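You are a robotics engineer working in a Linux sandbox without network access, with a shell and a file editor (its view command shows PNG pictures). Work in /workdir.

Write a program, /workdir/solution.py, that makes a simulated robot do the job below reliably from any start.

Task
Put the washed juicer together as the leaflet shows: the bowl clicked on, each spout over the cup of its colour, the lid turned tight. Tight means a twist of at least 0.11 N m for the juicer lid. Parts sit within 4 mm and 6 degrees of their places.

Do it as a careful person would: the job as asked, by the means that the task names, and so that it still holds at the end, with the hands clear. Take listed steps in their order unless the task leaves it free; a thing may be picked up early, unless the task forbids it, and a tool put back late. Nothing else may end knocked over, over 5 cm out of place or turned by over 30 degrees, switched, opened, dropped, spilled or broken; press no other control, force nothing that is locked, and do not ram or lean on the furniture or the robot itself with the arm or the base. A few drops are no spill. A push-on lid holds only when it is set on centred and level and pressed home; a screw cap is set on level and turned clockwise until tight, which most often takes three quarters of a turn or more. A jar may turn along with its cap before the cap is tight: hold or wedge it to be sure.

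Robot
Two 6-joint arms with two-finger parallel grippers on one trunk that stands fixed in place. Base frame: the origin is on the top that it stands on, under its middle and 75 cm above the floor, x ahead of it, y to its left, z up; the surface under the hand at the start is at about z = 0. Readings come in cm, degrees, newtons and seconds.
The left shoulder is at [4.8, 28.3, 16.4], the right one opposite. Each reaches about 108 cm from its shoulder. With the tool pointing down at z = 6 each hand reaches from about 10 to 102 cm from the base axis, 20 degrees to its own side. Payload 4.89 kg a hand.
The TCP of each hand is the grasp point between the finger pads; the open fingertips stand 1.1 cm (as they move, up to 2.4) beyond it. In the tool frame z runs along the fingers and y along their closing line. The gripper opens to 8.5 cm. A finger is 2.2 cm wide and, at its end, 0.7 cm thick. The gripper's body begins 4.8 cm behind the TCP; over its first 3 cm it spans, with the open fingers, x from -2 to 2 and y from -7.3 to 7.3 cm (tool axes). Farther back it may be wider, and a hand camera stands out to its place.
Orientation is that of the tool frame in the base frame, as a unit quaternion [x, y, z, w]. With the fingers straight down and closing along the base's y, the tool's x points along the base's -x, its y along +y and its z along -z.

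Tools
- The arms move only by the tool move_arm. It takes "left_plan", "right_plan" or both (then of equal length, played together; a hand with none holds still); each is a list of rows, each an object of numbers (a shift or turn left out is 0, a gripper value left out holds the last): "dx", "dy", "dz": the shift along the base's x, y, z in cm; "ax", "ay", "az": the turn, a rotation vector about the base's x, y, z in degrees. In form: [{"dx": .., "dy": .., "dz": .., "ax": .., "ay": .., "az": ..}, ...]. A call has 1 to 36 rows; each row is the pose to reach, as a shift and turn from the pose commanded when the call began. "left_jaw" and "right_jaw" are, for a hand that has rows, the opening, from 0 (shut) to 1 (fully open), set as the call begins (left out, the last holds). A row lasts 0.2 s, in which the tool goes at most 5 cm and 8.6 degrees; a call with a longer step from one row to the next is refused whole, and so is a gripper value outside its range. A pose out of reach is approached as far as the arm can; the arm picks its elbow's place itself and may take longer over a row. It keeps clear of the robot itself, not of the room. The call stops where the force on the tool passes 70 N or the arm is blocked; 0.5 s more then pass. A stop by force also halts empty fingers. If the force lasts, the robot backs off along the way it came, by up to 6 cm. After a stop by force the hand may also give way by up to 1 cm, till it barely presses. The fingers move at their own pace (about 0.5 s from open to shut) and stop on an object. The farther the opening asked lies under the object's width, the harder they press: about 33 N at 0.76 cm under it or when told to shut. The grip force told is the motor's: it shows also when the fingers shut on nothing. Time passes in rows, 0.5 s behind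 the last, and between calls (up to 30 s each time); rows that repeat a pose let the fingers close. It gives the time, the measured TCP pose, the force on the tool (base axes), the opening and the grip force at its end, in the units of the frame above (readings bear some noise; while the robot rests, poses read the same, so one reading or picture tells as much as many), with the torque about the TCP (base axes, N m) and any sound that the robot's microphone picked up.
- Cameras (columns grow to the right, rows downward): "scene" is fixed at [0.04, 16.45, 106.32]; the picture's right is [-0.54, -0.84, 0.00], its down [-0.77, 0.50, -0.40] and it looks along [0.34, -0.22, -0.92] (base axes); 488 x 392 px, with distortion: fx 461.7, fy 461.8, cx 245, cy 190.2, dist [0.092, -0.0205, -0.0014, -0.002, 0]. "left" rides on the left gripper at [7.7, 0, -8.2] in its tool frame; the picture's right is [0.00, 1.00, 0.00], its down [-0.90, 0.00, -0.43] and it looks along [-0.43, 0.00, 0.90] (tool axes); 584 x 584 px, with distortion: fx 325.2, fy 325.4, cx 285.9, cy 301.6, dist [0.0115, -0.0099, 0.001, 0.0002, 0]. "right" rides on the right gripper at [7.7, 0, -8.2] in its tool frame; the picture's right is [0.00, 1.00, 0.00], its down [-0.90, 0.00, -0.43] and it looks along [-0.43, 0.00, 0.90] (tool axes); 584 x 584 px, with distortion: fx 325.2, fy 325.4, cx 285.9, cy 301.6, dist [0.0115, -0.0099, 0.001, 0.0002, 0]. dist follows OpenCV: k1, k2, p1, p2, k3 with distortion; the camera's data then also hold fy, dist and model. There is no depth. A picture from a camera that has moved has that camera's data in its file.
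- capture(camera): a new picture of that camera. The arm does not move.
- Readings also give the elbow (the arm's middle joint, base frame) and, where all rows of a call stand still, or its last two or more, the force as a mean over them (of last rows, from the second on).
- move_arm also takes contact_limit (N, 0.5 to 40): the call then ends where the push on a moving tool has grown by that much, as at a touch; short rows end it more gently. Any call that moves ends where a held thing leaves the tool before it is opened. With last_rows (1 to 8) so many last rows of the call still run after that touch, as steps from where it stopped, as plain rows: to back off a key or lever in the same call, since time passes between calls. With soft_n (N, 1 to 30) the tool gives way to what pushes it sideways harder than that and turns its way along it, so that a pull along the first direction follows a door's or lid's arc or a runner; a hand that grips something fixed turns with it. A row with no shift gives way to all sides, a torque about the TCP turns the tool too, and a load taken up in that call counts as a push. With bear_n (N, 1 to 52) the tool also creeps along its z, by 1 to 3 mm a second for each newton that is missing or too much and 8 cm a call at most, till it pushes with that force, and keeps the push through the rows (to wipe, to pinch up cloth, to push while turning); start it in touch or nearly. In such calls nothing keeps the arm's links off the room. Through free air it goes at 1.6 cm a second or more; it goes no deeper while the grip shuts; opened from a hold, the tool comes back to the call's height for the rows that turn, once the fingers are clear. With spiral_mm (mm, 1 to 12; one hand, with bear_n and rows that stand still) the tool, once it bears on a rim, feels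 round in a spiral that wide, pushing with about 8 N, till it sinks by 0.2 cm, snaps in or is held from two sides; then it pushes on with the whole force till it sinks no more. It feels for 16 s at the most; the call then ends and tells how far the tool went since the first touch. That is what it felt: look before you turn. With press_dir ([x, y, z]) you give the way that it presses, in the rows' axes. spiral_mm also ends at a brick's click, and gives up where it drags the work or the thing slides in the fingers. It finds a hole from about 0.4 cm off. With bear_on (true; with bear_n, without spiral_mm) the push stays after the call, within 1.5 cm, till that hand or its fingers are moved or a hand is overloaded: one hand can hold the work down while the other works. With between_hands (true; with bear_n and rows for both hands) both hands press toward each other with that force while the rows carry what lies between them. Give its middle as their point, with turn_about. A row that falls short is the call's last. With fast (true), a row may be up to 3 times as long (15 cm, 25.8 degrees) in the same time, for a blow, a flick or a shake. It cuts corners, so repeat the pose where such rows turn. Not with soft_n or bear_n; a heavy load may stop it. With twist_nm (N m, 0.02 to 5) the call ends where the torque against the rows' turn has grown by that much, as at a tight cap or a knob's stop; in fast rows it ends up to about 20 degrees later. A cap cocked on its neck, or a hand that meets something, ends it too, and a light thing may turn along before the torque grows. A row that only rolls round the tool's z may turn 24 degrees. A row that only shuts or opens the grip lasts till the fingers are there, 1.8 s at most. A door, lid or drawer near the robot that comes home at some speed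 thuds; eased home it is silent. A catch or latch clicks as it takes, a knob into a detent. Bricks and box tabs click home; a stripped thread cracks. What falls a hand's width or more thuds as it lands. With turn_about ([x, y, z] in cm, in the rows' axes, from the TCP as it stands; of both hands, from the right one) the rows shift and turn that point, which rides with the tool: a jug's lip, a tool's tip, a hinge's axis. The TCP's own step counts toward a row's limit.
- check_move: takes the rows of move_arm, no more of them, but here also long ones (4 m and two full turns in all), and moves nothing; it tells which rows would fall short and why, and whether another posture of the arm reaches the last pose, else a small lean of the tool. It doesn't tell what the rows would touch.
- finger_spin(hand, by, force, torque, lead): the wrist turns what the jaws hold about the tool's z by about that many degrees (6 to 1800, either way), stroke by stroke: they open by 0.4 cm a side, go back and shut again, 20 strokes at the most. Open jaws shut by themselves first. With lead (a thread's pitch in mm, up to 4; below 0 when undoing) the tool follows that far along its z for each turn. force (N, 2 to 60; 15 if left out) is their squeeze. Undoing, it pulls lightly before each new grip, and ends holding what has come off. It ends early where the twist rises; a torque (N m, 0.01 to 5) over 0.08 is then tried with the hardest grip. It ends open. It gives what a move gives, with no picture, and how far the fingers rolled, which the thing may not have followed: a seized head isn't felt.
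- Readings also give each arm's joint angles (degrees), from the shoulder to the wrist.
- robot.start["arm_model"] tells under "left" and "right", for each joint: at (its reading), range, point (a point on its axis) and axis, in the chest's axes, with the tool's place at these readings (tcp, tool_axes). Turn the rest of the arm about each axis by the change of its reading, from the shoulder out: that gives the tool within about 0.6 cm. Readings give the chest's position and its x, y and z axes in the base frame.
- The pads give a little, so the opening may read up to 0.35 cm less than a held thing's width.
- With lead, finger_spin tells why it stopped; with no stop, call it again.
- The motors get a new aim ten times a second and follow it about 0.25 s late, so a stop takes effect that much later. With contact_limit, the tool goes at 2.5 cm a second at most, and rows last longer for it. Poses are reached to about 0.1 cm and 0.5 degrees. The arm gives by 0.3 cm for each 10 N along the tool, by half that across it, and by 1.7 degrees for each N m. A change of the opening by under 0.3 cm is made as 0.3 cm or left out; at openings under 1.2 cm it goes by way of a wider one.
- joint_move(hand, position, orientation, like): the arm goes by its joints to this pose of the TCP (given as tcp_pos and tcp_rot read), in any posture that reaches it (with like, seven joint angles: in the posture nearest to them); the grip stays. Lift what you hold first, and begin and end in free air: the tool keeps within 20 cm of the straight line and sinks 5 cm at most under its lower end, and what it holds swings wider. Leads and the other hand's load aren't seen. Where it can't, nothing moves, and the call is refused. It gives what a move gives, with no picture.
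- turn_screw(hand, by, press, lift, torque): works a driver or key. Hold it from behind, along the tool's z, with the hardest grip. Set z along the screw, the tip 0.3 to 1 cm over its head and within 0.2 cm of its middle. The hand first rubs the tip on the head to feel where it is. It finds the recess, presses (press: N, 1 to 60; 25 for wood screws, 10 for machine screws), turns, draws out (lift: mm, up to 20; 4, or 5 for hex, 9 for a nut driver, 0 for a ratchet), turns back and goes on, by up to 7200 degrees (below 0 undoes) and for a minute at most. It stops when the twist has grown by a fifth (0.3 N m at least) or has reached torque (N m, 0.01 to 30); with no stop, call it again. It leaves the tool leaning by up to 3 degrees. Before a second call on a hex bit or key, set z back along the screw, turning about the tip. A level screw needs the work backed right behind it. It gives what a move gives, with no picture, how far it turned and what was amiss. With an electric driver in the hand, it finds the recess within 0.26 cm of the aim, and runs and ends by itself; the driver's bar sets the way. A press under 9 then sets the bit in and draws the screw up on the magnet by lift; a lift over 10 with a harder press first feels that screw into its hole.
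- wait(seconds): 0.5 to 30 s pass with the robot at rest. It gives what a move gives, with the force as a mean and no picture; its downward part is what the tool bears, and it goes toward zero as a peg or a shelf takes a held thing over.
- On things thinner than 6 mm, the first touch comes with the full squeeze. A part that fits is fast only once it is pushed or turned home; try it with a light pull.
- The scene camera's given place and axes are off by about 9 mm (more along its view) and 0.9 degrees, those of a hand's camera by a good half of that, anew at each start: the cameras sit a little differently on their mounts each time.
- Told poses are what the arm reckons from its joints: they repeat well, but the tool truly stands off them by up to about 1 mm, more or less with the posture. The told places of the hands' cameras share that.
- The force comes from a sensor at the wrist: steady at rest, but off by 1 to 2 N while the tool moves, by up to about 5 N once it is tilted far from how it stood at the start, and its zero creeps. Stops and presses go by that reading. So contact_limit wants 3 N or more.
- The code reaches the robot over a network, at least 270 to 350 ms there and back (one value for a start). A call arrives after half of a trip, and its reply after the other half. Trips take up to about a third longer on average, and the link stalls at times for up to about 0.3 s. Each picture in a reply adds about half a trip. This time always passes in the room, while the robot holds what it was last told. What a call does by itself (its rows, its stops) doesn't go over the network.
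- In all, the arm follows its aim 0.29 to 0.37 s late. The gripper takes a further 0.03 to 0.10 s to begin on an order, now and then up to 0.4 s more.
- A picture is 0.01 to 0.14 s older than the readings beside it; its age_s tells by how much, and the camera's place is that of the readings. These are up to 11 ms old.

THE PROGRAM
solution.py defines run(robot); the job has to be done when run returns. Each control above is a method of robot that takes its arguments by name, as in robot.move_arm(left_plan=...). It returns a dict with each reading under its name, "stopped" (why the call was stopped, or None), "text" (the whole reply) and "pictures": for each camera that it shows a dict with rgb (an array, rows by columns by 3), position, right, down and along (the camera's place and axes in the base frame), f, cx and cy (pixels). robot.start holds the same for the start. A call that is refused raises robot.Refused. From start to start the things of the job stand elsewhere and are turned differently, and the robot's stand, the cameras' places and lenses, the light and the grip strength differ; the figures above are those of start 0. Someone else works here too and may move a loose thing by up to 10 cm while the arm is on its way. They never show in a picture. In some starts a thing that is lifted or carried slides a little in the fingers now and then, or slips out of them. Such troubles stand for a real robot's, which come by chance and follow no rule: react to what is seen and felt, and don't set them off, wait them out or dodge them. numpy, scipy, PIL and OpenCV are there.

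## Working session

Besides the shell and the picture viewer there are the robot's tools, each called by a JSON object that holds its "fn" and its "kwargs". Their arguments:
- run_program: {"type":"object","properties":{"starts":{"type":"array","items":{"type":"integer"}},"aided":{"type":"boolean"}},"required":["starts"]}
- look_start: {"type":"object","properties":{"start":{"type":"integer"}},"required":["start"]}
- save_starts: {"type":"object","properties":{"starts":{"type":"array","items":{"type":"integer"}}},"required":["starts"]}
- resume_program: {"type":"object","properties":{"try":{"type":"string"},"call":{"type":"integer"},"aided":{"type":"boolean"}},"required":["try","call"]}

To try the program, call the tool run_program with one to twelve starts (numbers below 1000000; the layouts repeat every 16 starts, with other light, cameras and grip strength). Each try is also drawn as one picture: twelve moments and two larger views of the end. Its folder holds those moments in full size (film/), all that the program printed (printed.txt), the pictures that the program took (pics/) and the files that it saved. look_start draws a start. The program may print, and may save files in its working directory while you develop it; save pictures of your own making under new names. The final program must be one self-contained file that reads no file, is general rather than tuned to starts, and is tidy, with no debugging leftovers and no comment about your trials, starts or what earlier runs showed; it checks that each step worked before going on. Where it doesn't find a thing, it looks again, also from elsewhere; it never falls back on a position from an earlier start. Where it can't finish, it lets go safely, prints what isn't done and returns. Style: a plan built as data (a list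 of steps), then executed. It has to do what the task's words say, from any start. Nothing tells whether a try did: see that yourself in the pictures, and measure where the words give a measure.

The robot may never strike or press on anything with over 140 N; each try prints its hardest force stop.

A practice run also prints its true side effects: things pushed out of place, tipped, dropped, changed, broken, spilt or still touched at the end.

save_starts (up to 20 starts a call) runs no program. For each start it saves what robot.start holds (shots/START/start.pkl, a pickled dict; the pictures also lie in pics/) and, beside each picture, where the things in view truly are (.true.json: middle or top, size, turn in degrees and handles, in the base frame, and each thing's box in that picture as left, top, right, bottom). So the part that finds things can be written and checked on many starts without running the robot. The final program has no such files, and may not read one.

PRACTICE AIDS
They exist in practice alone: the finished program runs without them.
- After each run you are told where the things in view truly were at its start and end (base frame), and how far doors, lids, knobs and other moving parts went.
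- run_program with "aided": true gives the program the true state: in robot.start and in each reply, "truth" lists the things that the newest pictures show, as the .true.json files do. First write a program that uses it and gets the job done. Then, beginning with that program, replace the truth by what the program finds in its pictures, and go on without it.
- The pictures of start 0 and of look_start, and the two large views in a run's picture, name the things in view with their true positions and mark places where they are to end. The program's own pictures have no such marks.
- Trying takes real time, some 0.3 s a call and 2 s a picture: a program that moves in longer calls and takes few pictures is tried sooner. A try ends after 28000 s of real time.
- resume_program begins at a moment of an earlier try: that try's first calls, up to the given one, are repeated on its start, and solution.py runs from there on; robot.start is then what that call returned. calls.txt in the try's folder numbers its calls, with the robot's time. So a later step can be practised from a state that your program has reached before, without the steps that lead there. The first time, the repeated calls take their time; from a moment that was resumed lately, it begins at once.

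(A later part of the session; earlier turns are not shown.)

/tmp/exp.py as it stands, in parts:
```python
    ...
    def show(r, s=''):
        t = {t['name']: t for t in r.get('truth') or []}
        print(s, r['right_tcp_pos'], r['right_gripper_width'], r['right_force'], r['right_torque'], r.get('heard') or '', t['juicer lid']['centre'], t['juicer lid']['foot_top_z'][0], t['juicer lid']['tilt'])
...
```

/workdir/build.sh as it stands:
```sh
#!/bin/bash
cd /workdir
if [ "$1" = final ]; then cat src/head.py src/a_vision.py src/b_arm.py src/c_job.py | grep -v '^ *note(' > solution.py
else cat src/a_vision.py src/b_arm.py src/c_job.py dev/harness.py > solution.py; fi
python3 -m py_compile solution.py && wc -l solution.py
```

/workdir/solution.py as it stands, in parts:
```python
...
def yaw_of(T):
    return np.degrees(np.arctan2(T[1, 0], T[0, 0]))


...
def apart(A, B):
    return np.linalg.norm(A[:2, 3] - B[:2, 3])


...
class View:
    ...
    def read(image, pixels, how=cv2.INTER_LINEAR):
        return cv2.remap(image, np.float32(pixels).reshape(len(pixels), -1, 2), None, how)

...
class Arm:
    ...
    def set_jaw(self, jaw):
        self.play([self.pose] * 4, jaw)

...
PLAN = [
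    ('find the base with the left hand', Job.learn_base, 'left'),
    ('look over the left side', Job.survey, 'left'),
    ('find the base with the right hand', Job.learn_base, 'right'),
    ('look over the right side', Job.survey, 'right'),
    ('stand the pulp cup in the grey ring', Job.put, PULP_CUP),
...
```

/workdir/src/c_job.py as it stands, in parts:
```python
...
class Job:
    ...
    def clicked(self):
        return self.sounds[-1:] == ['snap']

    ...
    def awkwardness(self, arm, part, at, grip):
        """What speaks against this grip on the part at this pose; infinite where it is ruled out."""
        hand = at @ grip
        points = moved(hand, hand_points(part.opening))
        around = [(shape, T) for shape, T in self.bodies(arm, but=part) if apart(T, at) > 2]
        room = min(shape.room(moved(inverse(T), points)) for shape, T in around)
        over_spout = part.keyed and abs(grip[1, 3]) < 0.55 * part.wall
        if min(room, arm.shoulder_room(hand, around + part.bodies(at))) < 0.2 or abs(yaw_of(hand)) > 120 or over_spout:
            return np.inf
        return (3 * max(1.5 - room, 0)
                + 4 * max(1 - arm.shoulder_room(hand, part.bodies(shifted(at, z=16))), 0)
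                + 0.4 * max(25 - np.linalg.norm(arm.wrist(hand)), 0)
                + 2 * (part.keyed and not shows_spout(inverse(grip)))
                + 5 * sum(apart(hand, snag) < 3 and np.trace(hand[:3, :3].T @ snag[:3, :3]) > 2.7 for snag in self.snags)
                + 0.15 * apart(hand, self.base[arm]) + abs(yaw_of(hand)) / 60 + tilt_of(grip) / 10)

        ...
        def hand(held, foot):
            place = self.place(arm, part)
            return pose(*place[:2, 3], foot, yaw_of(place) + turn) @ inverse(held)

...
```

View /tmp/a.png

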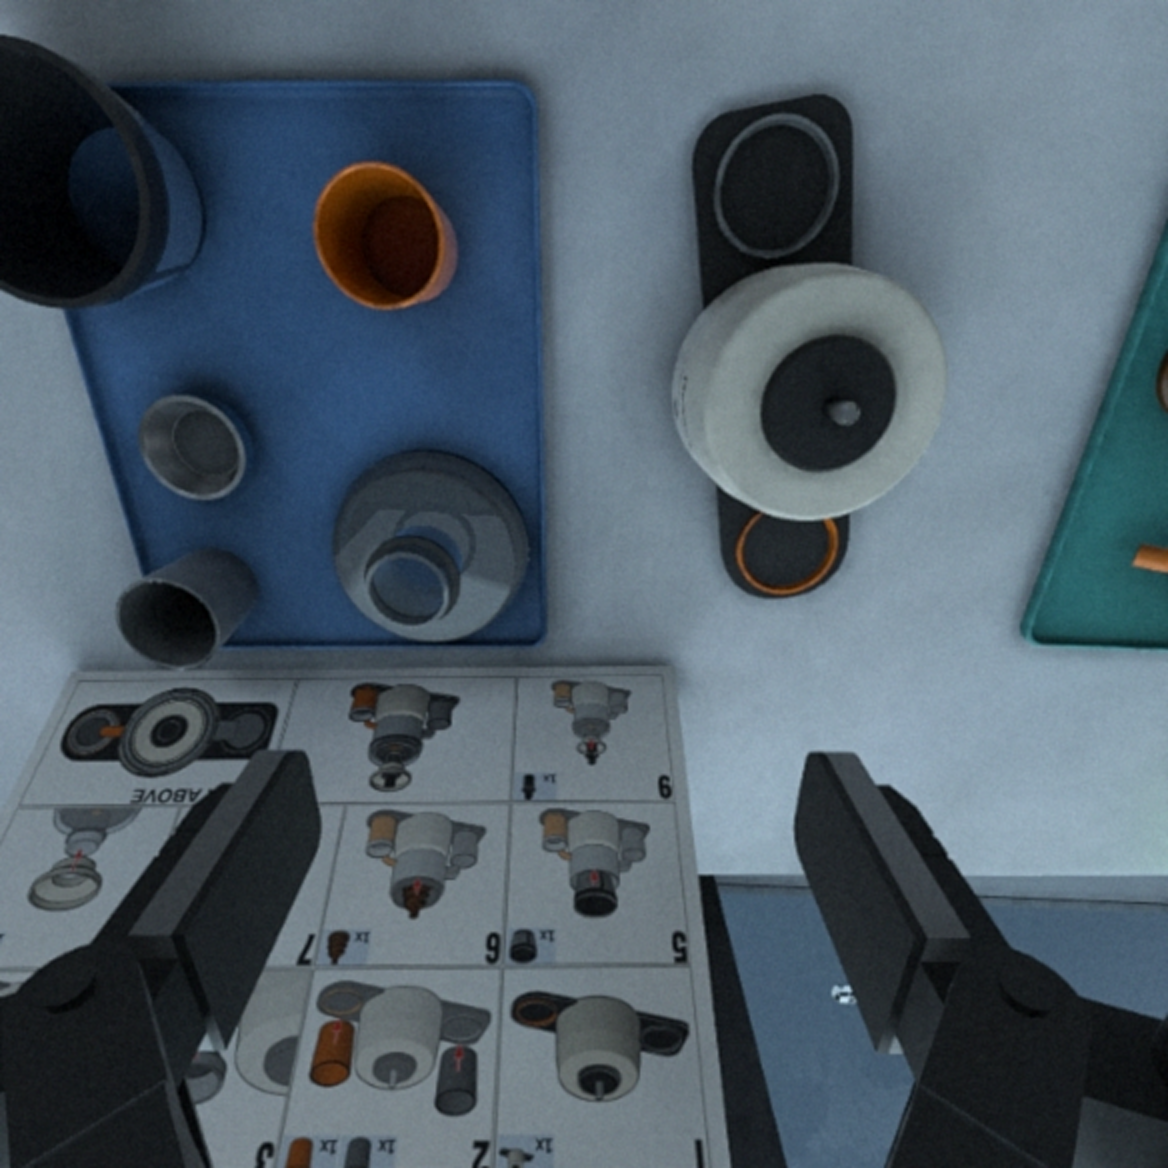

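```bash
cd /workdir; cat > src/head.py <<'E'
"""Puts the washed juicer together in the order of its leaflet.

Every part is round, so it is described by its section and found by laying its edges on the pictures of the hand
cameras. The job is the list PLAN. Each step checks its own outcome by sight, touch or sound, and raises Trouble if
it is not as it should be; the hands are then emptied, and the step is taken up again from what the cameras show.
"""

E
./build.sh final; awk 'length>120{print FILENAME": "FNR": "length}' solution.py; python3 -m pyflakes solution.py 2>&1 | head; python3 - <<'E'
import ast,re,collections
src=open('/workdir/solution.py').read(); t=ast.parse(src)
names=collections.Counter(re.findall(r'[A-Za-z_]\w*',src))
for n in ast.walk(t):
    if isinstance(n,(ast.FunctionDef,ast.ClassDef)) and names[n.name]<2 and not n.name.startswith('__'): print('unused def',n.name)
    if isinstance(n,ast.FunctionDef):
        st={x.id for x in ast.walk(n) if isinstance(x,ast.Name) and isinstance(x.ctx,ast.Store)}|{a.arg for a in n.args.args}
        ld={x.id for x in ast.walk(n) if isinstance(x,ast.Name) and isinstance(x.ctx,ast.Load)}
        if st-ld-{'_'}: print(n.name,'unused',st-ld-{'_'})
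for n in t.body:
    if isinstance(n,ast.Assign):
        for x in ast.walk(n.targets[0]):
            if isinstance(x,ast.Name) and names[x.id]<2: print('unused const',x.id)
E
grep -n 'note\|truth\|start ' solution.py; sed -n '/^# -* the job/,$p' solution.py | sed -n '150,400p'
```

```text
1117 solution.py
solution.py: 848: 121
python3.13: No module named pyflakes
85:    return start + steps * run, np.tile(run / length, (len(steps), 1))
119:            curves += [line(start + side * out, end + side * out) for side in (-1, 1)]
454:    guesses = [guess for start in turned(T, range(-24, 25, 4)) for guess in sweep(view, shape, start, (9, 9), count=1)]
568:        poses, start = [], coordinates(self.pose)
572:            poses += [pose(*(start + run * (i + 1) / count)) for i in range(count)]
573:            start = goal
788:        """Looks over one side of the table from these spots (ahead, aside) and notes the parts that stand there."""
826:        """Looks whether the juicer has been moved, and if so notes its new place."""
    def in_reach(self, arm, part, hand):
        """Whether the arm can come down to this pose with some room to spare."""
        self.make_room(arm)
        inward = arm.column - hand[:2, 3]
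        high = shifted(hand, z=self.top() + 4 + part.shape.height - hand[2, 3])
        return arm.reaches([high, shifted(hand, z=4), hand, shifted(hand, *0.7 * inward / np.linalg.norm(inward))],
                           part.opening)

    def choose_grip(self, part):
        """The best arm and grip for the part, and by how much it is to be turned about its axis at its place."""
        options, reached = [], {}
        yaws = np.arange(0, 360, 15)
        for arm in self.arms.values():
            ends = self.loose[part], self.place(arm, part)
            if arm.sign * ends[0][1, 3] < -8:
                continue
            for lean, side in product(range(0, part.lean + 1, 10), (-1, 1) if part.wall else (0,)):
                costs = [[self.awkwardness(arm, part, at, part.grip(yaw, lean, side)) for yaw in yaws] for at in ends]
                options += [(costs[0][i] + costs[1][j], arm, lean, side, yaws[i], yaws[j])
                            for i, j in product(range(len(yaws)), repeat=2) if i == j or not part.keyed]
        for cost, arm, lean, side, *pair in sorted(options, key=lambda option: option[0]):
            if cost == np.inf or len(reached) > 80:
                break
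            for end, (at, yaw) in enumerate(zip((self.loose[part], self.place(arm, part)), pair)):
                key = arm, lean, side, end, yaw
                if key not in reached:
                    reached[key] = self.in_reach(arm, part, at @ part.grip(yaw, lean, side))
                if not reached[key]:
                    break
            else:
                return arm, part.grip(pair[0], lean, side), pair[1] - pair[0]
        raise Trouble(f'the {part.name} is out of reach')

    # ---- carrying

    def take(self, arm, part, grip):
        """Picks the part up, and lifts it gently until it is clear of its neighbours."""
        above = part.depth + 2
        self.travel(arm, shifted(self.loose[part] @ grip, z=above), jaw=part.opening)
        self.confirm(arm, part)
        hand = self.loose[part] @ grip
        arm.go(shifted(hand, z=above))
        if arm.go(shifted(hand, z=above - 1.5), hand, step=0.4, contact_limit=5):
            self.snags.append(hand)
            raise Trouble(f'the fingers met something on the way down to the {part.name}')
        if np.linalg.norm(self.confirm(arm, part)) > 0.35:
            raise Trouble(f'the {part.name} has shifted')
        self.load = arm, hand, part.opening
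        del self.loose[part]
        arm.shut(part.width)
        if not arm.holds(part.width):
            raise Trouble(f'the fingers missed the {part.name}')
        if arm.go(shifted(hand, z=8), step=0.5, contact_limit=15):
            raise Trouble(f'the {part.name} did not come up')
        if slide(arm.look(), part, arm.pose @ inverse(grip)) > 0.8:
            raise Trouble(f'the {part.name} slips in the fingers')

    def set_down(self, arm, part, grip, turn):
        """Lowers the held part onto its place."""
        def hand(held, foot):
            place = self.place(arm, part)
            return pose(*place[:2, 3], foot, yaw_of(place) + turn) @ inverse(held)

        taken = inverse(grip)
        rest, hover, hang = part.z + part.proud, part.mouth + 1.2, hand(taken, 0)[2, 3]
        # The lid is let go just short of its thread: forced onto it, it would unclick the bowl.
        lowest = rest + (0.35 if part.screwed else -0.5)
        for offset in ((0, 0), (0.2, 0), (-0.2, 0), (0, 0.2), (0, -0.2)):
            # One look beside the juicer and one over it, so that only the part is the same in both.
            high = hand(taken, self.top() + 2.5)
            beside = self.look_from(arm, shifted(high, *6 * heading(yaw_of(high))), hang)
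            seen = in_hand([beside], part, taken)
            base = self.base[arm]
            score, share = likeness(beside, Assembly(self.juicer(arm), base), base, [(part.shape, beside.hand @ seen)])
            if score < 0.3 < share:
                raise Trouble('the juicer is not where it was')
            held = shifted(in_hand([beside, self.look_from(arm, hand(seen, hover), hang)], part, taken), *offset)
            arm.go(hand(held, hover))
            arm.tare()
            stopped = (arm.go(hand(held, hover), hand(held, rest + 0.7), step=0.25, contact_limit=4)
                       or arm.go(hand(held, lowest), step=0.12, contact_limit=4))
            gap = (arm.pose @ held)[2, 3] - rest
            if (stopped or part.screwed) and gap < part.slack or arm.width < 0.05:
                return
        raise Trouble(f'the {part.name} does not go onto its place')

    def put_back(self):
        """Puts a held part back where it was taken, and frees the fingers."""
        if self.load:
            (arm, hand, opening), self.load = self.load, None
            if arm.width > 0.05:
                if apart(arm.pose, hand) > 1:
                    self.travel(arm, shifted(hand, z=3), hang=10)
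                arm.go(hand, step=0.5, contact_limit=4)
            arm.set_jaw(opening)

    def inspect(self, arm, part, z):
        """Looks at the part from above. Returns its pose, and whether it sits level at its place with its foot at z."""
        place, others, yaw = self.place(arm, part), self.juicer(arm, but=part), yaw_of(arm.pose)
        height = max(self.top(), z + part.shape.height) + 5.5
        views = []
        for aside in (0, 5 * arm.sign):
            arm.go(shifted(arm.pose, z=height - arm.pose[2, 3]), pose(*place[:2, 3], height, yaw) @ pose(4, aside))
            views.append(arm.look())
            T = fit(views, part.shape, shifted(place, z=z - place[2, 3]), others=others)[0]
            rivals = turned(T, leans=(-8, 0, 8), rolls=(-8, 0, 8))
            T, score = reconsider(views, part.shape, T, rivals, (1.2, 1.2, 1.2), (X, Y, Z, TILT_X, TILT_Y), others)
            if part.keyed:
                T = spouts_aligned(views, T, range(-20, 21, 2))
            own = inverse(self.base[arm]) @ T
            askew = max(tilt_of(own), abs(yaw_of(own)) * part.keyed)
            if score > 0.35 and np.linalg.norm(own[:3, 3] - (part.x, 0, z)) < 0.35 and askew < 4:
                return T, True
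        if score < 0.35:
            raise Trouble(f'the {part.name} is not seen at its place')
        return T, False

    def check(self, arm, part, z, fast=True):
        """Notes the part as fitted if it sits well with its foot at z and is fast; else as loose, to be set on anew."""
        self.fitted.pop(part, None)
        T, seated = self.inspect(arm, part, z)
        if not (seated and fast):
            self.loose[part], self.scores[part] = T, part.plain
            raise Trouble(f'the {part.name} is not home')
        self.fitted[part] = inverse(self.base[arm]) @ T

    # ---- turning the lid

    def regrip(self, arm, part):
        """Takes hold of the lid where it sits. Returns the lid's pose in the hand."""
        grip = part.grip(115, 0, 0)
        hand = pose(*(self.base[arm] @ self.fitted[part])[:3, 3]) @ grip
        self.travel(arm, shifted(hand, z=2.5), jaw=part.opening)
        arm.tare()
        if arm.go(hand, step=0.4, contact_limit=5):
            raise Trouble(f'the fingers met something on the way down to the {part.name}')
        # A side load unclicks the bowl, so the fingers shut by degrees and the hand gives way to what it feels.
        for play in (0.85, 0.5, 0.18, -0.14):
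            arm.set_jaw(part.width + play)
            arm.play([shifted(arm.pose, *0.018 * arm.wrench[:2])] * 2)
        arm.set_jaw(0)
        if not arm.holds(part.width):
            raise Trouble(f'the fingers missed the {part.name}')
        return inverse(grip)

    def stroke(self, arm, held):
        """Turns the gripped lid clockwise as far as the wrist goes. Returns whether it became tight."""
        axis = pose(*moved(held, np.array([0, 0, LID.height]))[:2])

        def turn(angle, **options):
            give = 0.012 * arm.wrench[:2]
            poses = [shifted(arm.pose @ axis @ pose(yaw=-angle * share) @ inverse(axis), *give * share)
                     for share in (0.25, 0.5, 0.75, 1)]
            return arm.play(poses, bear_n=6, **options)['stopped']

        turn(0)
        snug, firm = False, 0
        while yaw_of(arm.pose) > -105 and self.clicked():
            stopped = turn(3) if snug else turn(20, twist_nm=0.06)
            twist = arm.wrench[5]
            firm = firm + 1 if twist > 0.15 else 0
            if snug and twist > 0.3 or firm == 8:
                return True
            snug = stopped or twist > 0.06
        return False

    # ---- the steps

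    def put(self, part):
        """Fetches the part and sets it on its place."""
        if part not in self.loose:
            self.search(part)
        arm, grip, turn = self.choose_grip(part)
        self.take(arm, part, grip)
        self.set_down(arm, part, grip, turn)
        self.load = None
        arm.set_jaw(part.opening)
        self.check(arm, part, part.z + part.proud)

    def click(self, part):
        """Presses the bowl home by its floor, a fingertip on either side of the drive shaft."""
        if part not in self.fitted:
            self.put(part)
        arm = self.nearest_arm()
        T = self.base[arm] @ self.fitted[part]
        floor = pose(*T[:2, 3], T[2, 3] + 1.4 + fingertip(2.2), yaw_of(arm.pose))
        self.travel(arm, shifted(floor, z=7), jaw=2.2)
        if not arm.go(shifted(floor, z=1), step=0.5, contact_limit=5):
            for force in (22, 32, 42):
                if not self.clicked():
                    arm.play([arm.pose] * 8, bear_n=force)
        self.check(arm, part, part.z, fast=self.clicked())

    def tighten(self, part):
        """Turns the lid clockwise until it is tight."""
        if not self.clicked():
            raise Trouble('the bowl has come unclicked')
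        if part not in self.fitted:
            self.put(part)
        arm = self.nearest_arm()
        try:
            tight = self.stroke(arm, self.regrip(arm, part))
        finally:
            arm.set_jaw(part.opening)
        if not tight:
            self.check(arm, part, part.z + part.proud / 2)
            raise Trouble('the lid is not tight yet')
        self.fitted[part][2, 3] = part.z
        if not self.inspect(arm, part, part.z)[1]:
            raise Trouble('the lid is not home')

    def recover(self):
        """After trouble: empties the hands and has a new look at the juicer."""
        arm = max(self.arms.values(), key=lambda arm: apart(arm.pose, arm.park))
        self.mishap = arm, arm.pose
        self.put_back()
        if len(self.base) == len(self.arms):
            self.follow_juicer()

    def clear_hands(self):
        for arm in self.arms.values():
            self.travel(arm, arm.park)


PLAN = [
    ('find the base with the left hand', Job.learn_base, 'left'),
    ('look over the left side', Job.survey, 'left'),
    ('find the base with the right hand', Job.learn_base, 'right'),
    ('look over the right side', Job.survey, 'right'),
    ('stand the pulp cup in the grey ring', Job.put, PULP_CUP),
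    ('stand the juice cup in the orange ring', Job.put, JUICE_CUP),
    ('hang the sieve in the juice cup', Job.put, JUICE_SIEVE),
    ('set the bowl on the base, each spout over its cup', Job.put, JUICING_BOWL),
    ('click the bowl on', Job.click, JUICING_BOWL),
    ('set the strainer basket in the bowl', Job.put, BASKET),
    ('set the auger on the shaft', Job.put, JUICER_AUGER),
    ('set the lid on the bowl', Job.put, JUICER_LID),
    ('turn the lid tight', Job.tighten, JUICER_LID),
    ('set the hopper on the lid', Job.put, JUICER_HOPPER),
    ('set the pusher in the chute', Job.put, JUICER_PUSHER),
    ('take the hands clear', Job.clear_hands),
]
ATTEMPTS = 8


def attempt(robot, action, *arguments):
    """Runs an action. Returns whether it went well."""
    try:
        action(*arguments)
    except (Trouble, robot.Refused) as trouble:
        print(f'Trouble: {trouble}.')
```

```bash
cd /workdir; python3 - <<'E'
s=open('src/c_job.py').read()
def rep(a,b):
    global s
    assert s.count(a)==1,(s.count(a),a); s=s.replace(a,b)
rep('''            (arm, hand, opening), self.load = self.load, None
''','''            arm, hand, opening = self.load
''')
rep('''            arm.set_jaw(opening)

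''','''            arm.set_jaw(opening)
            self.load = None

''')
rep('''        while yaw_of(arm.pose) > -105 and self.clicked():
            stopped''','''        for _ in range(80):
            if yaw_of(arm.pose) < -105 or not self.clicked():
                break
            stopped''')
rep('''        return (3 * max(1.5 - room, 0)
''','''        snags = sum(apart(hand, snag) < 3 and np.trace(hand[:3, :3].T @ snag[:3, :3]) > 2.7 for snag in self.snags)
        return (3 * max(1.5 - room, 0)
''')
rep('''                + 5 * sum(apart(hand, snag) < 3 and np.trace(hand[:3, :3].T @ snag[:3, :3]) > 2.7 for snag in self.snags)
                + 0.15 *''','''                + 5 * snags + 0.15 *''')
rep('''        for play in (0.85, 0.5, 0.18, -0.14):
            arm.set_jaw(part.width + play)''','''        for gap in (0.85, 0.5, 0.18, -0.14):
            arm.set_jaw(part.width + gap)''')
open('src/c_job.py','w').write(s)
E
./build.sh; cd dev; MD=/tmp/m1 python3 mock.py 6 2>&1 | tail -11 | head -3; cd ..; ./build.sh final; awk 'length>120{print FILENAME": "FNR": "length}' solution.py; cp solution.py /tmp/final_v1.py; rm -rf runs/00[2-9]_* runs/01[01]_* runs/01[3-7]_*
```

```text
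1161 solution.py
The juicer is put together.
robot s 480 cpu 29
   pulp cup [-9.8000e+00  4.0000e-02  7.0000e-01  1.0494e+02  0.0000e+00  0.0000e+00]
1120 solution.py
```

{"fn": "run_program", "kwargs": {"starts": [96,97,98,99,100,101,102,103,104,105,106,107]}}

```text
start 96: the program ran to its end; ended at 551 s after 280 calls; force stops 0; side effects: none; picture: runs/027_start96/film.png
truly, at the start (base frame, cm): juicer base middle [33.4, -3.9, 5.5], turned 9.0 degrees; juice cup middle [26.4, -24.6, 3.4], turned 61.0 degrees; pulp cup middle [45.8, -39.1, 3.4], turned -90.0 degrees; juice sieve middle [36.6, -37.6, 1.4], turned -90.0 degrees; hopper middle [30.3, 32.1, 2.1], turned -15.0 degrees; strainer basket middle [24.3, -38.7, 4.1], turned 40.0 degrees; auger middle [32.4, 20.7, 4.1], turned -93.0 degrees; pusher middle [23.4, 22.5, 4.4], turned -93.0 degrees; juicing bowl middle [43.7, 27.6, 4.2], turned -93.0 degrees; juicer lid middle [43.1, -24.8, 4.2], turned -90.0 degrees; square bowl middle [54.1, 52.7, 17.1], turned -78.0 degrees; wire rack middle [59.2, 59.9, 8.6], turned -90.0 degrees; square bowl middle [63.1, 65.4, 17.1], turned -81.0 degrees; square bowl middle [62.8, 35.2, 2.2], turned -113.0 degrees; square bowl middle [53.6, 65.7, 17.2], turned -96.0 degrees; juicer leaflet middle [61.8, -29.7, 13.3], turned -90.0 degrees
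truly, at the end (base frame, cm): juicer base middle [33.5, -3.9, 5.5], turned 9.0 degrees; juice cup middle [43.1, -2.4, 3.7], turned 55.0 degrees; pulp cup middle [23.8, -5.5, 3.7], turned -95.0 degrees; juice sieve middle [43.1, -2.4, 6.8], turned -95.0 degrees; hopper middle [33.5, -3.9, 22.5], turned -21.0 degrees; pusher middle [33.4, -3.9, 21.4], turned -98.0 degrees; juicing bowl middle [33.5, -3.9, 11.8], turned 9.0 degrees; juicer lid middle [33.5, -3.9, 18.5], turned 84.0 degrees; square bowl middle [54.1, 52.7, 17.1], turned -78.0 degrees; square bowl middle [53.6, 65.7, 17.2], turned -96.0 degrees; blue tray middle [34.8, -30.6, 0.6], turned -90.0 degrees; teal tray middle [35.2, 28.0, 0.6], turned -93.0 degrees; wire rack middle [59.2, 59.9, 8.6], turned -90.0 degrees; juicer leaflet middle [61.8, -29.7, 13.3], turned -90.0 degrees; square bowl middle [63.1, 65.4, 17.1], turned -81.0 degrees
The juicer is put together.

start 97: the program ran to its end; ended at 592 s after 311 calls; force stops 0; side effects: none; picture: runs/027_start97/film.png
truly, at the start (base frame, cm): juicer base middle [38.1, 1.5, 5.5], turned -161.0 degrees; juice cup middle [31.2, -25.1, 3.4], turned 98.0 degrees; pulp cup middle [45.8, -39.1, 3.4], turned -90.0 degrees; juice sieve middle [36.0, -39.7, 1.4], turned 135.0 degrees; hopper middle [23.0, 32.9, 2.1], turned 70.0 degrees; strainer basket middle [25.4, -37.4, 4.1], turned -90.0 degrees; auger middle [32.3, 19.9, 4.1], turned -90.0 degrees; pusher middle [23.3, 21.4, 4.4], turned -90.0 degrees; juicing bowl middle [45.3, 30.6, 4.2], turned 75.0 degrees; juicer lid middle [43.1, -24.8, 4.2], turned -90.0 degrees; square bowl middle [53.9, 52.4, 17.1], turned -80.0 degrees; juicer leaflet middle [61.6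, -32.1, 13.3], turned -90.0 degrees; square bowl middle [63.5, 35.1, 2.2], turned -72.0 degrees; wire rack middle [59.3, 59.5, 8.6], turned -92.0 degrees; teal tray middle [34.8, 27.4, 0.6], turned -90.0 degrees; square bowl middle [63.4, 64.8, 17.1], turned -83.0 degrees
truly, at the end (base frame, cm): juicer base middle [38.1, 1.5, 5.5], turned -161.0 degrees; juice cup middle [29.0, -1.7, 3.7], turned 109.0 degrees; pulp cup middle [47.4, 4.6, 3.7], turned -86.0 degrees; juice sieve middle [29.0, -1.7, 6.8], turned 139.0 degrees; hopper middle [38.2, 1.5, 22.5], turned 45.0 degrees; pusher middle [38.1, 1.4, 21.4], turned -79.0 degrees; juicing bowl middle [38.1, 1.5, 11.8], turned -161.0 degrees; juicer lid middle [38.1, 1.5, 18.5], turned 93.0 degrees; square bowl middle [53.9, 52.4, 17.1], turned -80.0 degrees; blue tray middle [34.8, -30.6, 0.6], turned -90.0 degrees; teal tray middle [34.8, 27.4, 0.6], turned -90.0 degrees; wire rack middle [59.3, 59.5, 8.6], turned -92.0 degrees; juicer leaflet middle [61.6, -32.1, 13.3], turned -90.0 degrees
Trouble: the lid did not come up.
Trouble: the pusher is not where it was.
The juicer is put together.

start 98: the program ran to its end; ended at 591 s after 304 calls; force stops 0; side effects: none; picture: runs/027_start98/film.png
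truly, at the start (base frame, cm): juicer base middle [25.1, 4.1, 5.5], turned -34.0 degrees; juice cup middle [25.9, -19.2, 3.4], turned 21.0 degrees; pulp cup middle [40.5, -31.3, 3.4], turned 88.0 degrees; juice sieve middle [31.6, -32.6, 1.4], turned -90.0 degrees; hopper middle [26.2, 37.4, 2.1], turned 69.0 degrees; strainer basket middle [20.4, -32.4, 4.1], turned -90.0 degrees; auger middle [27.9, 25.0, 4.1], turned -91.0 degrees; pusher middle [18.9, 26.6, 4.4], turned -91.0 degrees; juicing bowl middle [39.0, 32.3, 4.2], turned -91.0 degrees; juicer lid middle [38.1, -19.8, 4.2], turned -90.0 degrees; square bowl middle [50.0, 57.1, 17.1], turned -78.0 degrees; square bowl middle [49.5, 70.1, 17.2], turned -96.0 degrees; wire rack middle [55.0, 64.4, 8.6], turned -90.0 degrees; square bowl middle [59.0, 69.8, 17.1], turned -81.0 degrees; juicer leaflet middle [56.8, -26.6, 13.3], turned -90.0 degrees; square bowl middle [58.3, 40.8, 2.2], turned -88.0 degrees
truly, at the end (base frame, cm): juicer base middle [25.1, 4.1, 5.5], turned -35.0 degrees; juice cup middle [33.2, -1.3, 3.7], turned 0.0 degrees; pulp cup middle [17.1, 9.8, 3.7], turned 68.0 degrees; juice sieve middle [33.2, -1.3, 6.8], turned -79.0 degrees; hopper middle [25.1, 4.1, 22.5], turned 34.0 degrees; pusher middle [25.3, 4.1, 21.4], turned -140.0 degrees; juicing bowl middle [25.2, 4.1, 11.8], turned -35.0 degrees; juicer lid middle [25.1, 4.1, 18.5], turned 85.0 degrees; square bowl middle [50.0, 57.1, 17.1], turned -78.0 degrees; teal tray middle [30.5, 32.5, 0.6], turned -91.0 degrees; square bowl middle [49.5, 70.1, 17.2], turned -96.0 degrees; juicer leaflet middle [56.8, -26.6, 13.3], turned -90.0 degrees; blue tray middle [29.8, -25.6, 0.6], turned -90.0 degrees; wire rack middle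 [55.0, 64.4, 8.6], turned -90.0 degrees; square bowl middle [58.3, 40.8, 2.2], turned -88.0 degrees; square bowl middle [59.0, 69.8, 17.1], turned -81.0 degrees
The juicer is put together.

start 99: the program ran to its end; ended at 545 s after 291 calls; force stops 0; side effects: none; picture: runs/027_start99/film.png
truly, at the start (base frame, cm): juicer base middle [39.5, -0.7, 5.5], turned -180.0 degrees; juice cup middle [29.6, -22.4, 3.4], turned 51.0 degrees; pulp cup middle [45.4, -39.5, 3.4], turned -92.0 degrees; juice sieve middle [36.3, -37.7, 1.4], turned -92.0 degrees; hopper middle [22.2, 35.2, 2.1], turned -82.0 degrees; strainer basket middle [25.4, -35.8, 4.1], turned 84.0 degrees; auger middle [31.7, 20.3, 4.1], turned -91.0 degrees; pusher middle [22.8, 22.0, 4.4], turned -91.0 degrees; juicing bowl middle [42.9, 27.6, 4.2], turned -91.0 degrees; juicer lid middle [43.2, -25.1, 4.2], turned -92.0 degrees; square bowl middle [52.8, 53.1, 17.1], turned -81.0 degrees; wire rack middle [58.3, 60.0, 8.6], turned -93.0 degrees; square bowl middle [61.2, 31.5, 2.2], turned -100.0 degrees; square bowl middle [62.6, 65.2, 17.1], turned -85.0 degrees; juicer leaflet middle [61.8, -31.6, 13.3], turned -90.0 degrees; square bowl middle [53.1, 66.2, 17.2], turned -99.0 degrees
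truly, at the end (base frame, cm): juicer base middle [39.5, -0.7, 5.5], turned -180.0 degrees; juice cup middle [29.7, -0.6, 3.7], turned 51.0 degrees; pulp cup middle [49.3, -0.6, 3.7], turned -91.0 degrees; juice sieve middle [29.7, -0.6, 6.8], turned -92.0 degrees; hopper middle [39.5, -0.6, 22.5], turned -85.0 degrees; pusher middle [39.5, -0.6, 21.4], turned -91.0 degrees; juicing bowl middle [39.4, -0.7, 11.8], turned -180.0 degrees; juicer lid middle [39.5, -0.7, 18.5], turned 88.0 degrees; square bowl middle [52.8, 53.1, 17.1], turned -81.0 degrees; blue tray middle [34.7, -30.6, 0.6], turned -92.0 degrees; teal tray middle [34.4, 27.8, 0.6], turned -91.0 degrees; wire rack middle [58.3, 60.0, 8.6], turned -93.0 degrees; juicer leaflet middle [61.8, -31.6, 13.3], turned -90.0 degrees; square bowl middle [62.6, 65.2, 17.1], turned -85.0 degrees
The juicer is put together.

start 100: the program ran to its end; ended at 551 s after 294 calls; force stops 0; side effects: none; picture: runs/027_start100/film.png
truly, at the start (base frame, cm): juicer base middle [42.5, -2.9, 5.5], turned -11.0 degrees; juice cup middle [31.6, -25.2, 3.4], turned 79.0 degrees; pulp cup middle [45.1, -44.1, 3.4], turned -92.0 degrees; juice sieve middle [36.4, -41.3, 1.4], turned -26.0 degrees; hopper middle [27.1, 32.0, 2.1], turned -113.0 degrees; auger middle [32.3, 14.9, 4.1], turned -90.0 degrees; pusher middle [23.3, 16.4, 4.4], turned -90.0 degrees; juicing bowl middle [43.3, 22.3, 4.2], turned -90.0 degrees; juicer lid middle [42.8, -29.7, 4.2], turned -92.0 degrees; square bowl middle [53.3, 46.7, 17.1], turned -79.0 degrees; wire rack middle [58.6, 53.8, 8.6], turned -91.0 degrees; square bowl middle [62.7, 59.2, 17.1], turned -83.0 degrees; square bowl middle [53.2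, 59.7, 17.2], turned -97.0 degrees; square bowl middle [62.1, 26.3, 2.2], turned -108.0 degrees; teal tray middle [34.8, 22.4, 0.6], turned -90.0 degrees
truly, at the end (base frame, cm): juicer base middle [42.5, -2.9, 5.5], turned -11.0 degrees; juice cup middle [52.1, -4.7, 3.7], turned 83.0 degrees; pulp cup middle [32.9, -1.2, 3.7], turned -88.0 degrees; juice sieve middle [52.1, -4.8, 6.8], turned -22.0 degrees; hopper middle [42.5, -3.0, 22.5], turned -109.0 degrees; pusher middle [42.5, -2.9, 21.4], turned -87.0 degrees; juicing bowl middle [42.6, -2.9, 11.8], turned -10.0 degrees; juicer lid middle [42.5, -2.9, 18.5], turned 93.0 degrees; square bowl middle [53.3, 46.7, 17.1], turned -79.0 degrees; blue tray middle [34.4, -35.3, 0.6], turned -92.0 degrees; wire rack middle [58.6, 53.8, 8.6], turned -91.0 degrees; square bowl middle [62.7, 59.2, 17.1], turned -83.0 degrees; juicer leaflet middle [61.8, -36.6, 13.3], turned -90.0 degrees; teal tray middle [34.8, 22.4, 0.6], turned -90.0 degrees
Trouble: the pusher is not where it was.
The juicer is put together.

start 101: the program ran to its end; ended at 547 s after 284 calls; force stops 0; side effects: none; picture: runs/027_start101/film.png
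truly, at the start (base frame, cm): juicer base middle [27.7, 8.9, 5.5], turned 177.0 degrees; juice cup middle [19.3, -3.7, 3.0], turned 175.0 degrees; pulp cup middle [41.4, -26.8, 3.4], turned -116.0 degrees; juice sieve middle [31.6, -27.6, 1.4], turned -90.0 degrees; hopper middle [24.7, 44.3, 2.1], turned 1.0 degrees; strainer basket middle [20.4, -27.4, 4.1], turned -90.0 degrees; auger middle [27.3, 29.9, 4.1], turned -90.0 degrees; pusher middle [18.3, 31.4, 4.4], turned -90.0 degrees; juicing bowl middle [38.3, 37.3, 4.2], turned -90.0 degrees; juicer lid middle [38.1, -14.8, 4.2], turned -90.0 degrees; square bowl middle [47.6, 61.9, 17.1], turned -79.0 degrees; teal tray middle [29.8, 37.4, 0.6], turned -90.0 degrees; juicer leaflet middle [56.6, -22.3, 13.3], turned -90.0 degrees; square bowl middle [57.4, 39.4, 2.2], turned -114.0 degrees
truly, at the end (base frame, cm): juicer base middle [27.7, 8.9, 5.5], turned 177.0 degrees; juice cup middle [18.0, 9.5, 3.7], turned 171.0 degrees; pulp cup middle [37.5, 8.3, 3.7], turned -119.0 degrees; juice sieve middle [18.0, 9.5, 6.8], turned -93.0 degrees; hopper middle [27.7, 9.0, 22.5], turned -21.0 degrees; pusher middle [27.7, 8.9, 21.4], turned -63.0 degrees; juicing bowl middle [27.7, 8.9, 11.8], turned 177.0 degrees; juicer lid middle [27.7, 8.9, 18.5], turned 86.0 degrees; teal tray middle [29.8, 37.4, 0.6], turned -90.0 degrees; juicer leaflet middle [56.6, -22.3, 13.3], turned -90.0 degrees; blue tray middle [29.8, -20.6, 0.6], turned -90.0 degrees; wire rack middle [52.8, 69.0, 8.6], turned -91.0 degrees; square bowl middle [57.4, 39.4, 2.2], turned -114.0 degrees
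The juicer is put together.

start 102: the program ran to its end; ended at 543 s after 287 calls; force stops 0; side effects: none; picture: runs/027_start102/film.png
truly, at the start (base frame, cm): juicer base middle [38.2, 12.3, 5.5], turned 162.0 degrees; juice cup middle [26.9, -3.5, 3.0], turned 74.0 degrees; pulp cup middle [40.8, -29.1, 3.4], turned -90.0 degrees; juice sieve middle [32.6, -28.4, 1.4], turned 76.0 degrees; hopper middle [22.5, 46.2, 2.1], turned 76.0 degrees; strainer basket middle [20.4, -27.4, 4.1], turned -90.0 degrees; auger middle [27.3, 29.9, 4.1], turned -90.0 degrees; pusher middle [18.3, 31.4, 4.4], turned -90.0 degrees; juicing bowl middle [39.3, 44.5, 4.2], turned -10.0 degrees; juicer lid middle [38.1, -14.8, 4.2], turned -90.0 degrees; teal tray middle [29.8, 37.4, 0.6], turned -90.0 degrees; juicer leaflet middle [56.8, -21.6, 13.3], turned -90.0 degrees; blue tray middle [29.8, -20.6, 0.6], turned -90.0 degrees; square bowl middle [49.7, 62.7, 17.1], turned -78.0 degrees
truly, at the end (base frame, cm): juicer base middle [38.2, 12.3, 5.5], turned 162.0 degrees; juice cup middle [28.9, 15.4, 3.7], turned 72.0 degrees; pulp cup middle [47.6, 9.4, 3.7], turned -92.0 degrees; juice sieve middle [28.9, 15.4, 6.8], turned 73.0 degrees; hopper middle [38.2, 12.2, 22.5], turned 71.0 degrees; pusher middle [38.2, 12.3, 21.4], turned -63.0 degrees; juicing bowl middle [38.2, 12.3, 11.8], turned 163.0 degrees; juicer lid middle [38.2, 12.3, 18.5], turned 88.0 degrees; square bowl middle [49.7, 62.7, 17.1], turned -78.0 degrees; teal tray middle [29.8, 37.4, 0.6], turned -90.0 degrees; juicer leaflet middle [56.8, -21.6, 13.3], turned -90.0 degrees; blue tray middle [29.8, -20.6, 0.6], turned -90.0 degrees; square bowl middle [58.6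, 44.2, 2.2], turned -107.0 degrees; wire rack middle [54.8, 69.9, 8.6], turned -90.0 degrees
The juicer is put together.

start 103: the program ran to its end; ended at 579 s after 300 calls; force stops 0; side effects: none; picture: runs/027_start103/film.png
truly, at the start (base frame, cm): juicer base middle [33.7, 3.5, 5.5], turned -159.0 degrees; juice cup middle [29.9, -18.6, 3.4], turned -53.0 degrees; pulp cup middle [45.8, -34.1, 3.4], turned -90.0 degrees; juice sieve middle [36.6, -32.6, 1.4], turned -90.0 degrees; hopper middle [25.8, 39.2, 2.1], turned -90.0 degrees; strainer basket middle [25.4, -32.4, 4.1], turned -90.0 degrees; auger middle [32.3, 24.9, 4.1], turned -90.0 degrees; pusher middle [23.3, 26.4, 4.4], turned -90.0 degrees; juicing bowl middle [43.3, 32.3, 4.2], turned -90.0 degrees; juicer lid middle [43.1, -19.8, 4.2], turned -90.0 degrees; square bowl middle [52.8, 58.4, 17.1], turned -79.0 degrees; wire rack middle [58.0, 65.5, 8.6], turned -91.0 degrees; square bowl middle [62.0, 70.9, 17.1], turned -82.0 degrees; square bowl middle [63.9, 40.2, 2.2], turned -109.0 degrees; square bowl middle [52.5, 71.4, 17.2], turned -97.0 degrees; juicer leaflet middle [61.5, -30.0, 13.3], turned -90.0 degrees
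truly, at the end (base frame, cm): juicer base middle [33.7, 3.5, 5.5], turned -159.0 degrees; juice cup middle [24.6, 0.1, 3.7], turned -42.0 degrees; pulp cup middle [42.8, 7.1, 3.7], turned -83.0 degrees; juice sieve middle [24.6, 0.1, 6.8], turned -92.0 degrees; hopper middle [33.7, 3.6, 22.5], turned -129.0 degrees; pusher middle [33.7, 3.5, 21.4], turned -78.0 degrees; juicing bowl middle [33.7, 3.5, 11.8], turned -159.0 degrees; juicer lid middle [33.7, 3.5, 18.5], turned 96.0 degrees; square bowl middle [52.8, 58.4, 17.1], turned -79.0 degrees; teal tray middle [34.8, 32.4, 0.6], turned -90.0 degrees; blue tray middle [34.8, -25.6, 0.6], turned -90.0 degrees; juicer leaflet middle [61.5, -30.0, 13.3], turned -90.0 degrees; wire rack middle [58.0, 65.5, 8.6], turned -91.0 degrees
Trouble: the auger did not come up.
The juicer is put together.

start 104: the program ran to its end; ended at 545 s after 280 calls; force stops 0; side effects: none; picture: runs/027_start104/film.png
truly, at the start (base frame, cm): juicer base middle [39.5, -6.2, 5.5], turned -93.0 degrees; juice cup middle [28.5, -30.3, 3.4], turned 126.0 degrees; pulp cup middle [45.8, -44.1, 3.4], turned -90.0 degrees; juice sieve middle [36.6, -42.6, 1.4], turned -90.0 degrees; hopper middle [30.0, 32.1, 2.1], turned -67.0 degrees; strainer basket middle [25.4, -42.4, 4.1], turned -90.0 degrees; auger middle [32.3, 14.9, 4.1], turned -90.0 degrees; pusher middle [23.3, 16.4, 4.4], turned -90.0 degrees; juicing bowl middle [45.4, 22.3, 4.2], turned 100.0 degrees; juicer lid middle [43.1, -29.8, 4.2], turned -90.0 degrees; square bowl middle [53.6, 47.2, 17.1], turned -75.0 degrees; juicer leaflet middle [61.8, -36.6, 13.3], turned -90.0 degrees; square bowl middle [62.7, 28.2, 2.2], turned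 -129.0 degrees; wire rack middle [58.3, 54.7, 8.6], turned -87.0 degrees; square bowl middle [62.0, 60.3, 17.1], turned -78.0 degrees; teal tray middle [34.8, 22.4, 0.6], turned -90.0 degrees
truly, at the end (base frame, cm): juicer base middle [39.5, -6.2, 5.5], turned -93.0 degrees; juice cup middle [38.9, -15.9, 3.7], turned -163.0 degrees; pulp cup middle [40.0, 3.7, 3.7], turned -18.0 degrees; juice sieve middle [38.9, -15.8, 6.8], turned -34.0 degrees; hopper middle [39.5, -6.1, 22.5], turned -69.0 degrees; pusher middle [39.5, -6.2, 21.4], turned -93.0 degrees; juicing bowl middle [39.4, -6.2, 11.8], turned -93.0 degrees; juicer lid middle [39.5, -6.2, 18.5], turned 86.0 degrees; square bowl middle [53.6, 47.2, 17.1], turned -75.0 degrees; blue tray middle [34.8, -35.6, 0.6], turned -90.0 degrees; wire rack middle [58.3, 54.7, 8.6], turned -87.0 degrees; juicer leaflet middle [61.8, -36.6, 13.3], turned -90.0 degrees; teal tray middle [34.8, 22.4, 0.6], turned -90.0 degrees
The juicer is put together.

start 105: the program ran to its end; ended at 525 s after 280 calls; force stops 0; side effects: none; picture: runs/027_start105/film.png
truly, at the start (base frame, cm): juicer base middle [38.3, 3.3, 5.5], turned 90.0 degrees; juice cup middle [31.2, -18.1, 3.4], turned 95.0 degrees; pulp cup middle [47.1, -32.1, 3.4], turned 86.0 degrees; juice sieve middle [36.4, -32.4, 1.4], turned -91.0 degrees; hopper middle [25.7, 38.7, 2.1], turned -85.0 degrees; strainer basket middle [23.9, -28.3, 4.1], turned -80.0 degrees; auger middle [33.3, 25.0, 4.1], turned -85.0 degrees; pusher middle [24.2, 25.7, 4.4], turned -85.0 degrees; juicing bowl middle [46.3, 39.4, 4.2], turned 3.0 degrees; juicer lid middle [43.2, -19.8, 4.2], turned -91.0 degrees; square bowl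 middle [54.6, 58.2, 17.1], turned -78.0 degrees; square bowl middle [54.1, 71.2, 17.2], turned -96.0 degrees; wire rack middle [59.6, 65.4, 8.6], turned -90.0 degrees; juicer leaflet middle [61.8, -26.6, 13.3], turned -90.0 degrees; square bowl middle [63.6, 70.9, 17.1], turned -81.0 degrees; square bowl middle [63.7, 40.3, 2.2], turned -84.0 degrees
truly, at the end (base frame, cm): juicer base middle [38.3, 3.3, 5.5], turned 90.0 degrees; juice cup middle [38.3, 13.2, 3.7], turned 171.0 degrees; pulp cup middle [38.1, -6.4, 3.7], turned 160.0 degrees; juice sieve middle [38.3, 13.1, 6.8], turned -31.0 degrees; hopper middle [38.2, 3.3, 22.5], turned -131.0 degrees; pusher middle [38.2, 3.2, 21.4], turned -86.0 degrees; juicing bowl middle [38.3, 3.3, 11.8], turned 89.0 degrees; juicer lid middle [38.3, 3.3, 18.5], turned 88.0 degrees; teal tray middle [35.2, 32.7, 0.6], turned -85.0 degrees; blue tray middle [34.7, -25.4, 0.6], turned -91.0 degrees; juicer leaflet middle [61.8, -26.6, 13.3], turned -90.0 degrees; wire rack middle [59.6, 65.4, 8.6], turned -90.0 degrees
The juicer is put together.

start 106: the program ran to its end; ended at 529 s after 290 calls; force stops 0; side effects: none; picture: runs/027_start106/film.png
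truly, at the start (base frame, cm): juicer base middle [32.0, 14.0, 5.5], turned -10.0 degrees; juice cup middle [27.9, -12.6, 3.4], turned 112.0 degrees; pulp cup middle [45.7, -30.3, 3.4], turned -90.0 degrees; juice sieve middle [36.5, -28.8, 1.4], turned -90.0 degrees; hopper middle [22.7, 42.3, 2.1], turned 115.0 degrees; strainer basket middle [25.3, -28.7, 4.1], turned -90.0 degrees; auger middle [32.3, 29.9, 4.1], turned -90.0 degrees; pusher middle [23.3, 31.4, 4.4], turned -90.0 degrees; juicing bowl middle [43.3, 37.3, 4.2], turned -90.0 degrees; juicer lid middle [42.9, -16.0, 4.2], turned -90.0 degrees; square bowl middle [54.5, 62.0, 17.1], turned -78.0 degrees; teal tray middle [34.8, 37.4, 0.6], turned -90.0 degrees; square bowl middle [54.0, 75.1, 17.2], turned -96.0 degrees; juicer leaflet middle [61.9, -23.5, 13.3], turned -90.0 degrees; wire rack middle [59.6, 69.3, 8.6], turned -90.0 degrees; blue tray middle [34.7, -21.8, 0.6], turned -90.0 degrees
truly, at the end (base frame, cm): juicer base middle [32.0, 14.0, 5.5], turned -10.0 degrees; juice cup middle [41.6, 12.4, 3.7], turned 116.0 degrees; pulp cup middle [22.4, 15.9, 3.7], turned -81.0 degrees; juice sieve middle [41.6, 12.5, 6.8], turned -85.0 degrees; hopper middle [32.1, 14.1, 22.5], turned 112.0 degrees; pusher middle [32.0, 14.1, 21.4], turned -85.0 degrees; juicing bowl middle [32.0, 14.0, 11.8], turned -11.0 degrees; juicer lid middle [32.0, 14.0, 18.5], turned 95.0 degrees; square bowl middle [54.5, 62.0, 17.1], turned -78.0 degrees; teal tray middle [34.8, 37.4, 0.6], turned -90.0 degrees; blue tray middle [34.7, -21.8, 0.6], turned -90.0 degrees; juicer leaflet middle [61.9, -23.5, 13.3], turned -90.0 degrees
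The juicer is put together.

start 107: the program ran to its end; ended at 542 s after 279 calls; force stops 0; side effects: none; picture: runs/027_start107/film.png
truly, at the start (base frame, cm): juicer base middle [35.2, -5.9, 5.5], turned -20.0 degrees; juice cup middle [31.4, -26.9, 3.4], turned 33.0 degrees; pulp cup middle [45.8, -44.1, 3.4], turned -90.0 degrees; juice sieve middle [36.6, -42.6, 1.4], turned -90.0 degrees; hopper middle [30.0, 28.2, 2.1], turned 46.0 degrees; strainer basket middle [24.7, -38.6, 4.1], turned -1.0 degrees; auger middle [31.4, 15.5, 4.1], turned -94.0 degrees; pusher middle [22.5, 17.6, 4.4], turned -94.0 degrees; juicing bowl middle [43.5, 23.4, 4.2], turned 90.0 degrees; juicer lid middle [43.1, -29.8, 4.2], turned -90.0 degrees; square bowl middle [47.4, 48.3, 17.1], turned -78.0 degrees; juicer leaflet middle [61.8, -36.6, 13.3], turned -90.0 degrees; square bowl middle [61.9, 26.5, 2.2], turned -100.0 degrees; wire rack middle [52.5, 55.5, 8.6], turned -90.0 degrees; square bowl middle [56.5, 61.0, 17.1], turned -81.0 degrees; square bowl middle [47.0, 61.4, 17.2], turned -96.0 degrees
truly, at the end (base frame, cm): juicer base middle [35.2, -5.9, 5.5], turned -20.0 degrees; juice cup middle [44.3, -9.3, 3.7], turned 27.0 degrees; pulp cup middle [26.1, -2.5, 3.7], turned -96.0 degrees; juice sieve middle [44.3, -9.2, 6.8], turned -95.0 degrees; hopper middle [35.2, -5.9, 22.5], turned 40.0 degrees; pusher middle [35.3, -5.9, 21.4], turned -100.0 degrees; juicing bowl middle [35.2, -5.9, 11.8], turned -20.0 degrees; juicer lid middle [35.2, -5.9, 18.5], turned 84.0 degrees; square bowl middle [47.4, 48.3, 17.1], turned -78.0 degrees; wire rack middle [52.5, 55.5, 8.6], turned -90.0 degrees; blue tray middle [34.8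, -35.6, 0.6], turned -90.0 degrees; juicer leaflet middle [61.8, -36.6, 13.3], turned -90.0 degrees; teal tray middle [34.4, 22.8, 0.6], turned -94.0 degrees
The juicer is put together.
```

```bash
cd /workdir; ls runs/027_start97 runs/027_start97/film; sed -n '205,212p' runs/027_start96/calls.txt | cut -c1-250; ls runs/027_start97/pics | tail -5
```

```text
runs/027_start97:
calls.txt
film
film.png
pics
printed.txt
solution.py

runs/027_start97/film:
00_0s.png
01_30s.png
02_65s.png
03_94s.png
04_122s.png
05_154s.png
06_191s.png
07_244s.png
08_309s.png
09_387s.png
10_481s.png
11_592s.png
205 408.5 s move_arm
206 410.9 s move_arm
207 412.9 s move_arm
208 414.4 s move_arm
209 416.2 s move_arm
210 417.7 s move_arm
211 419.5 s move_arm
212 421.1 s move_arm
343_left.png
345_left.json
345_left.png
352_left.json
352_left.png
```

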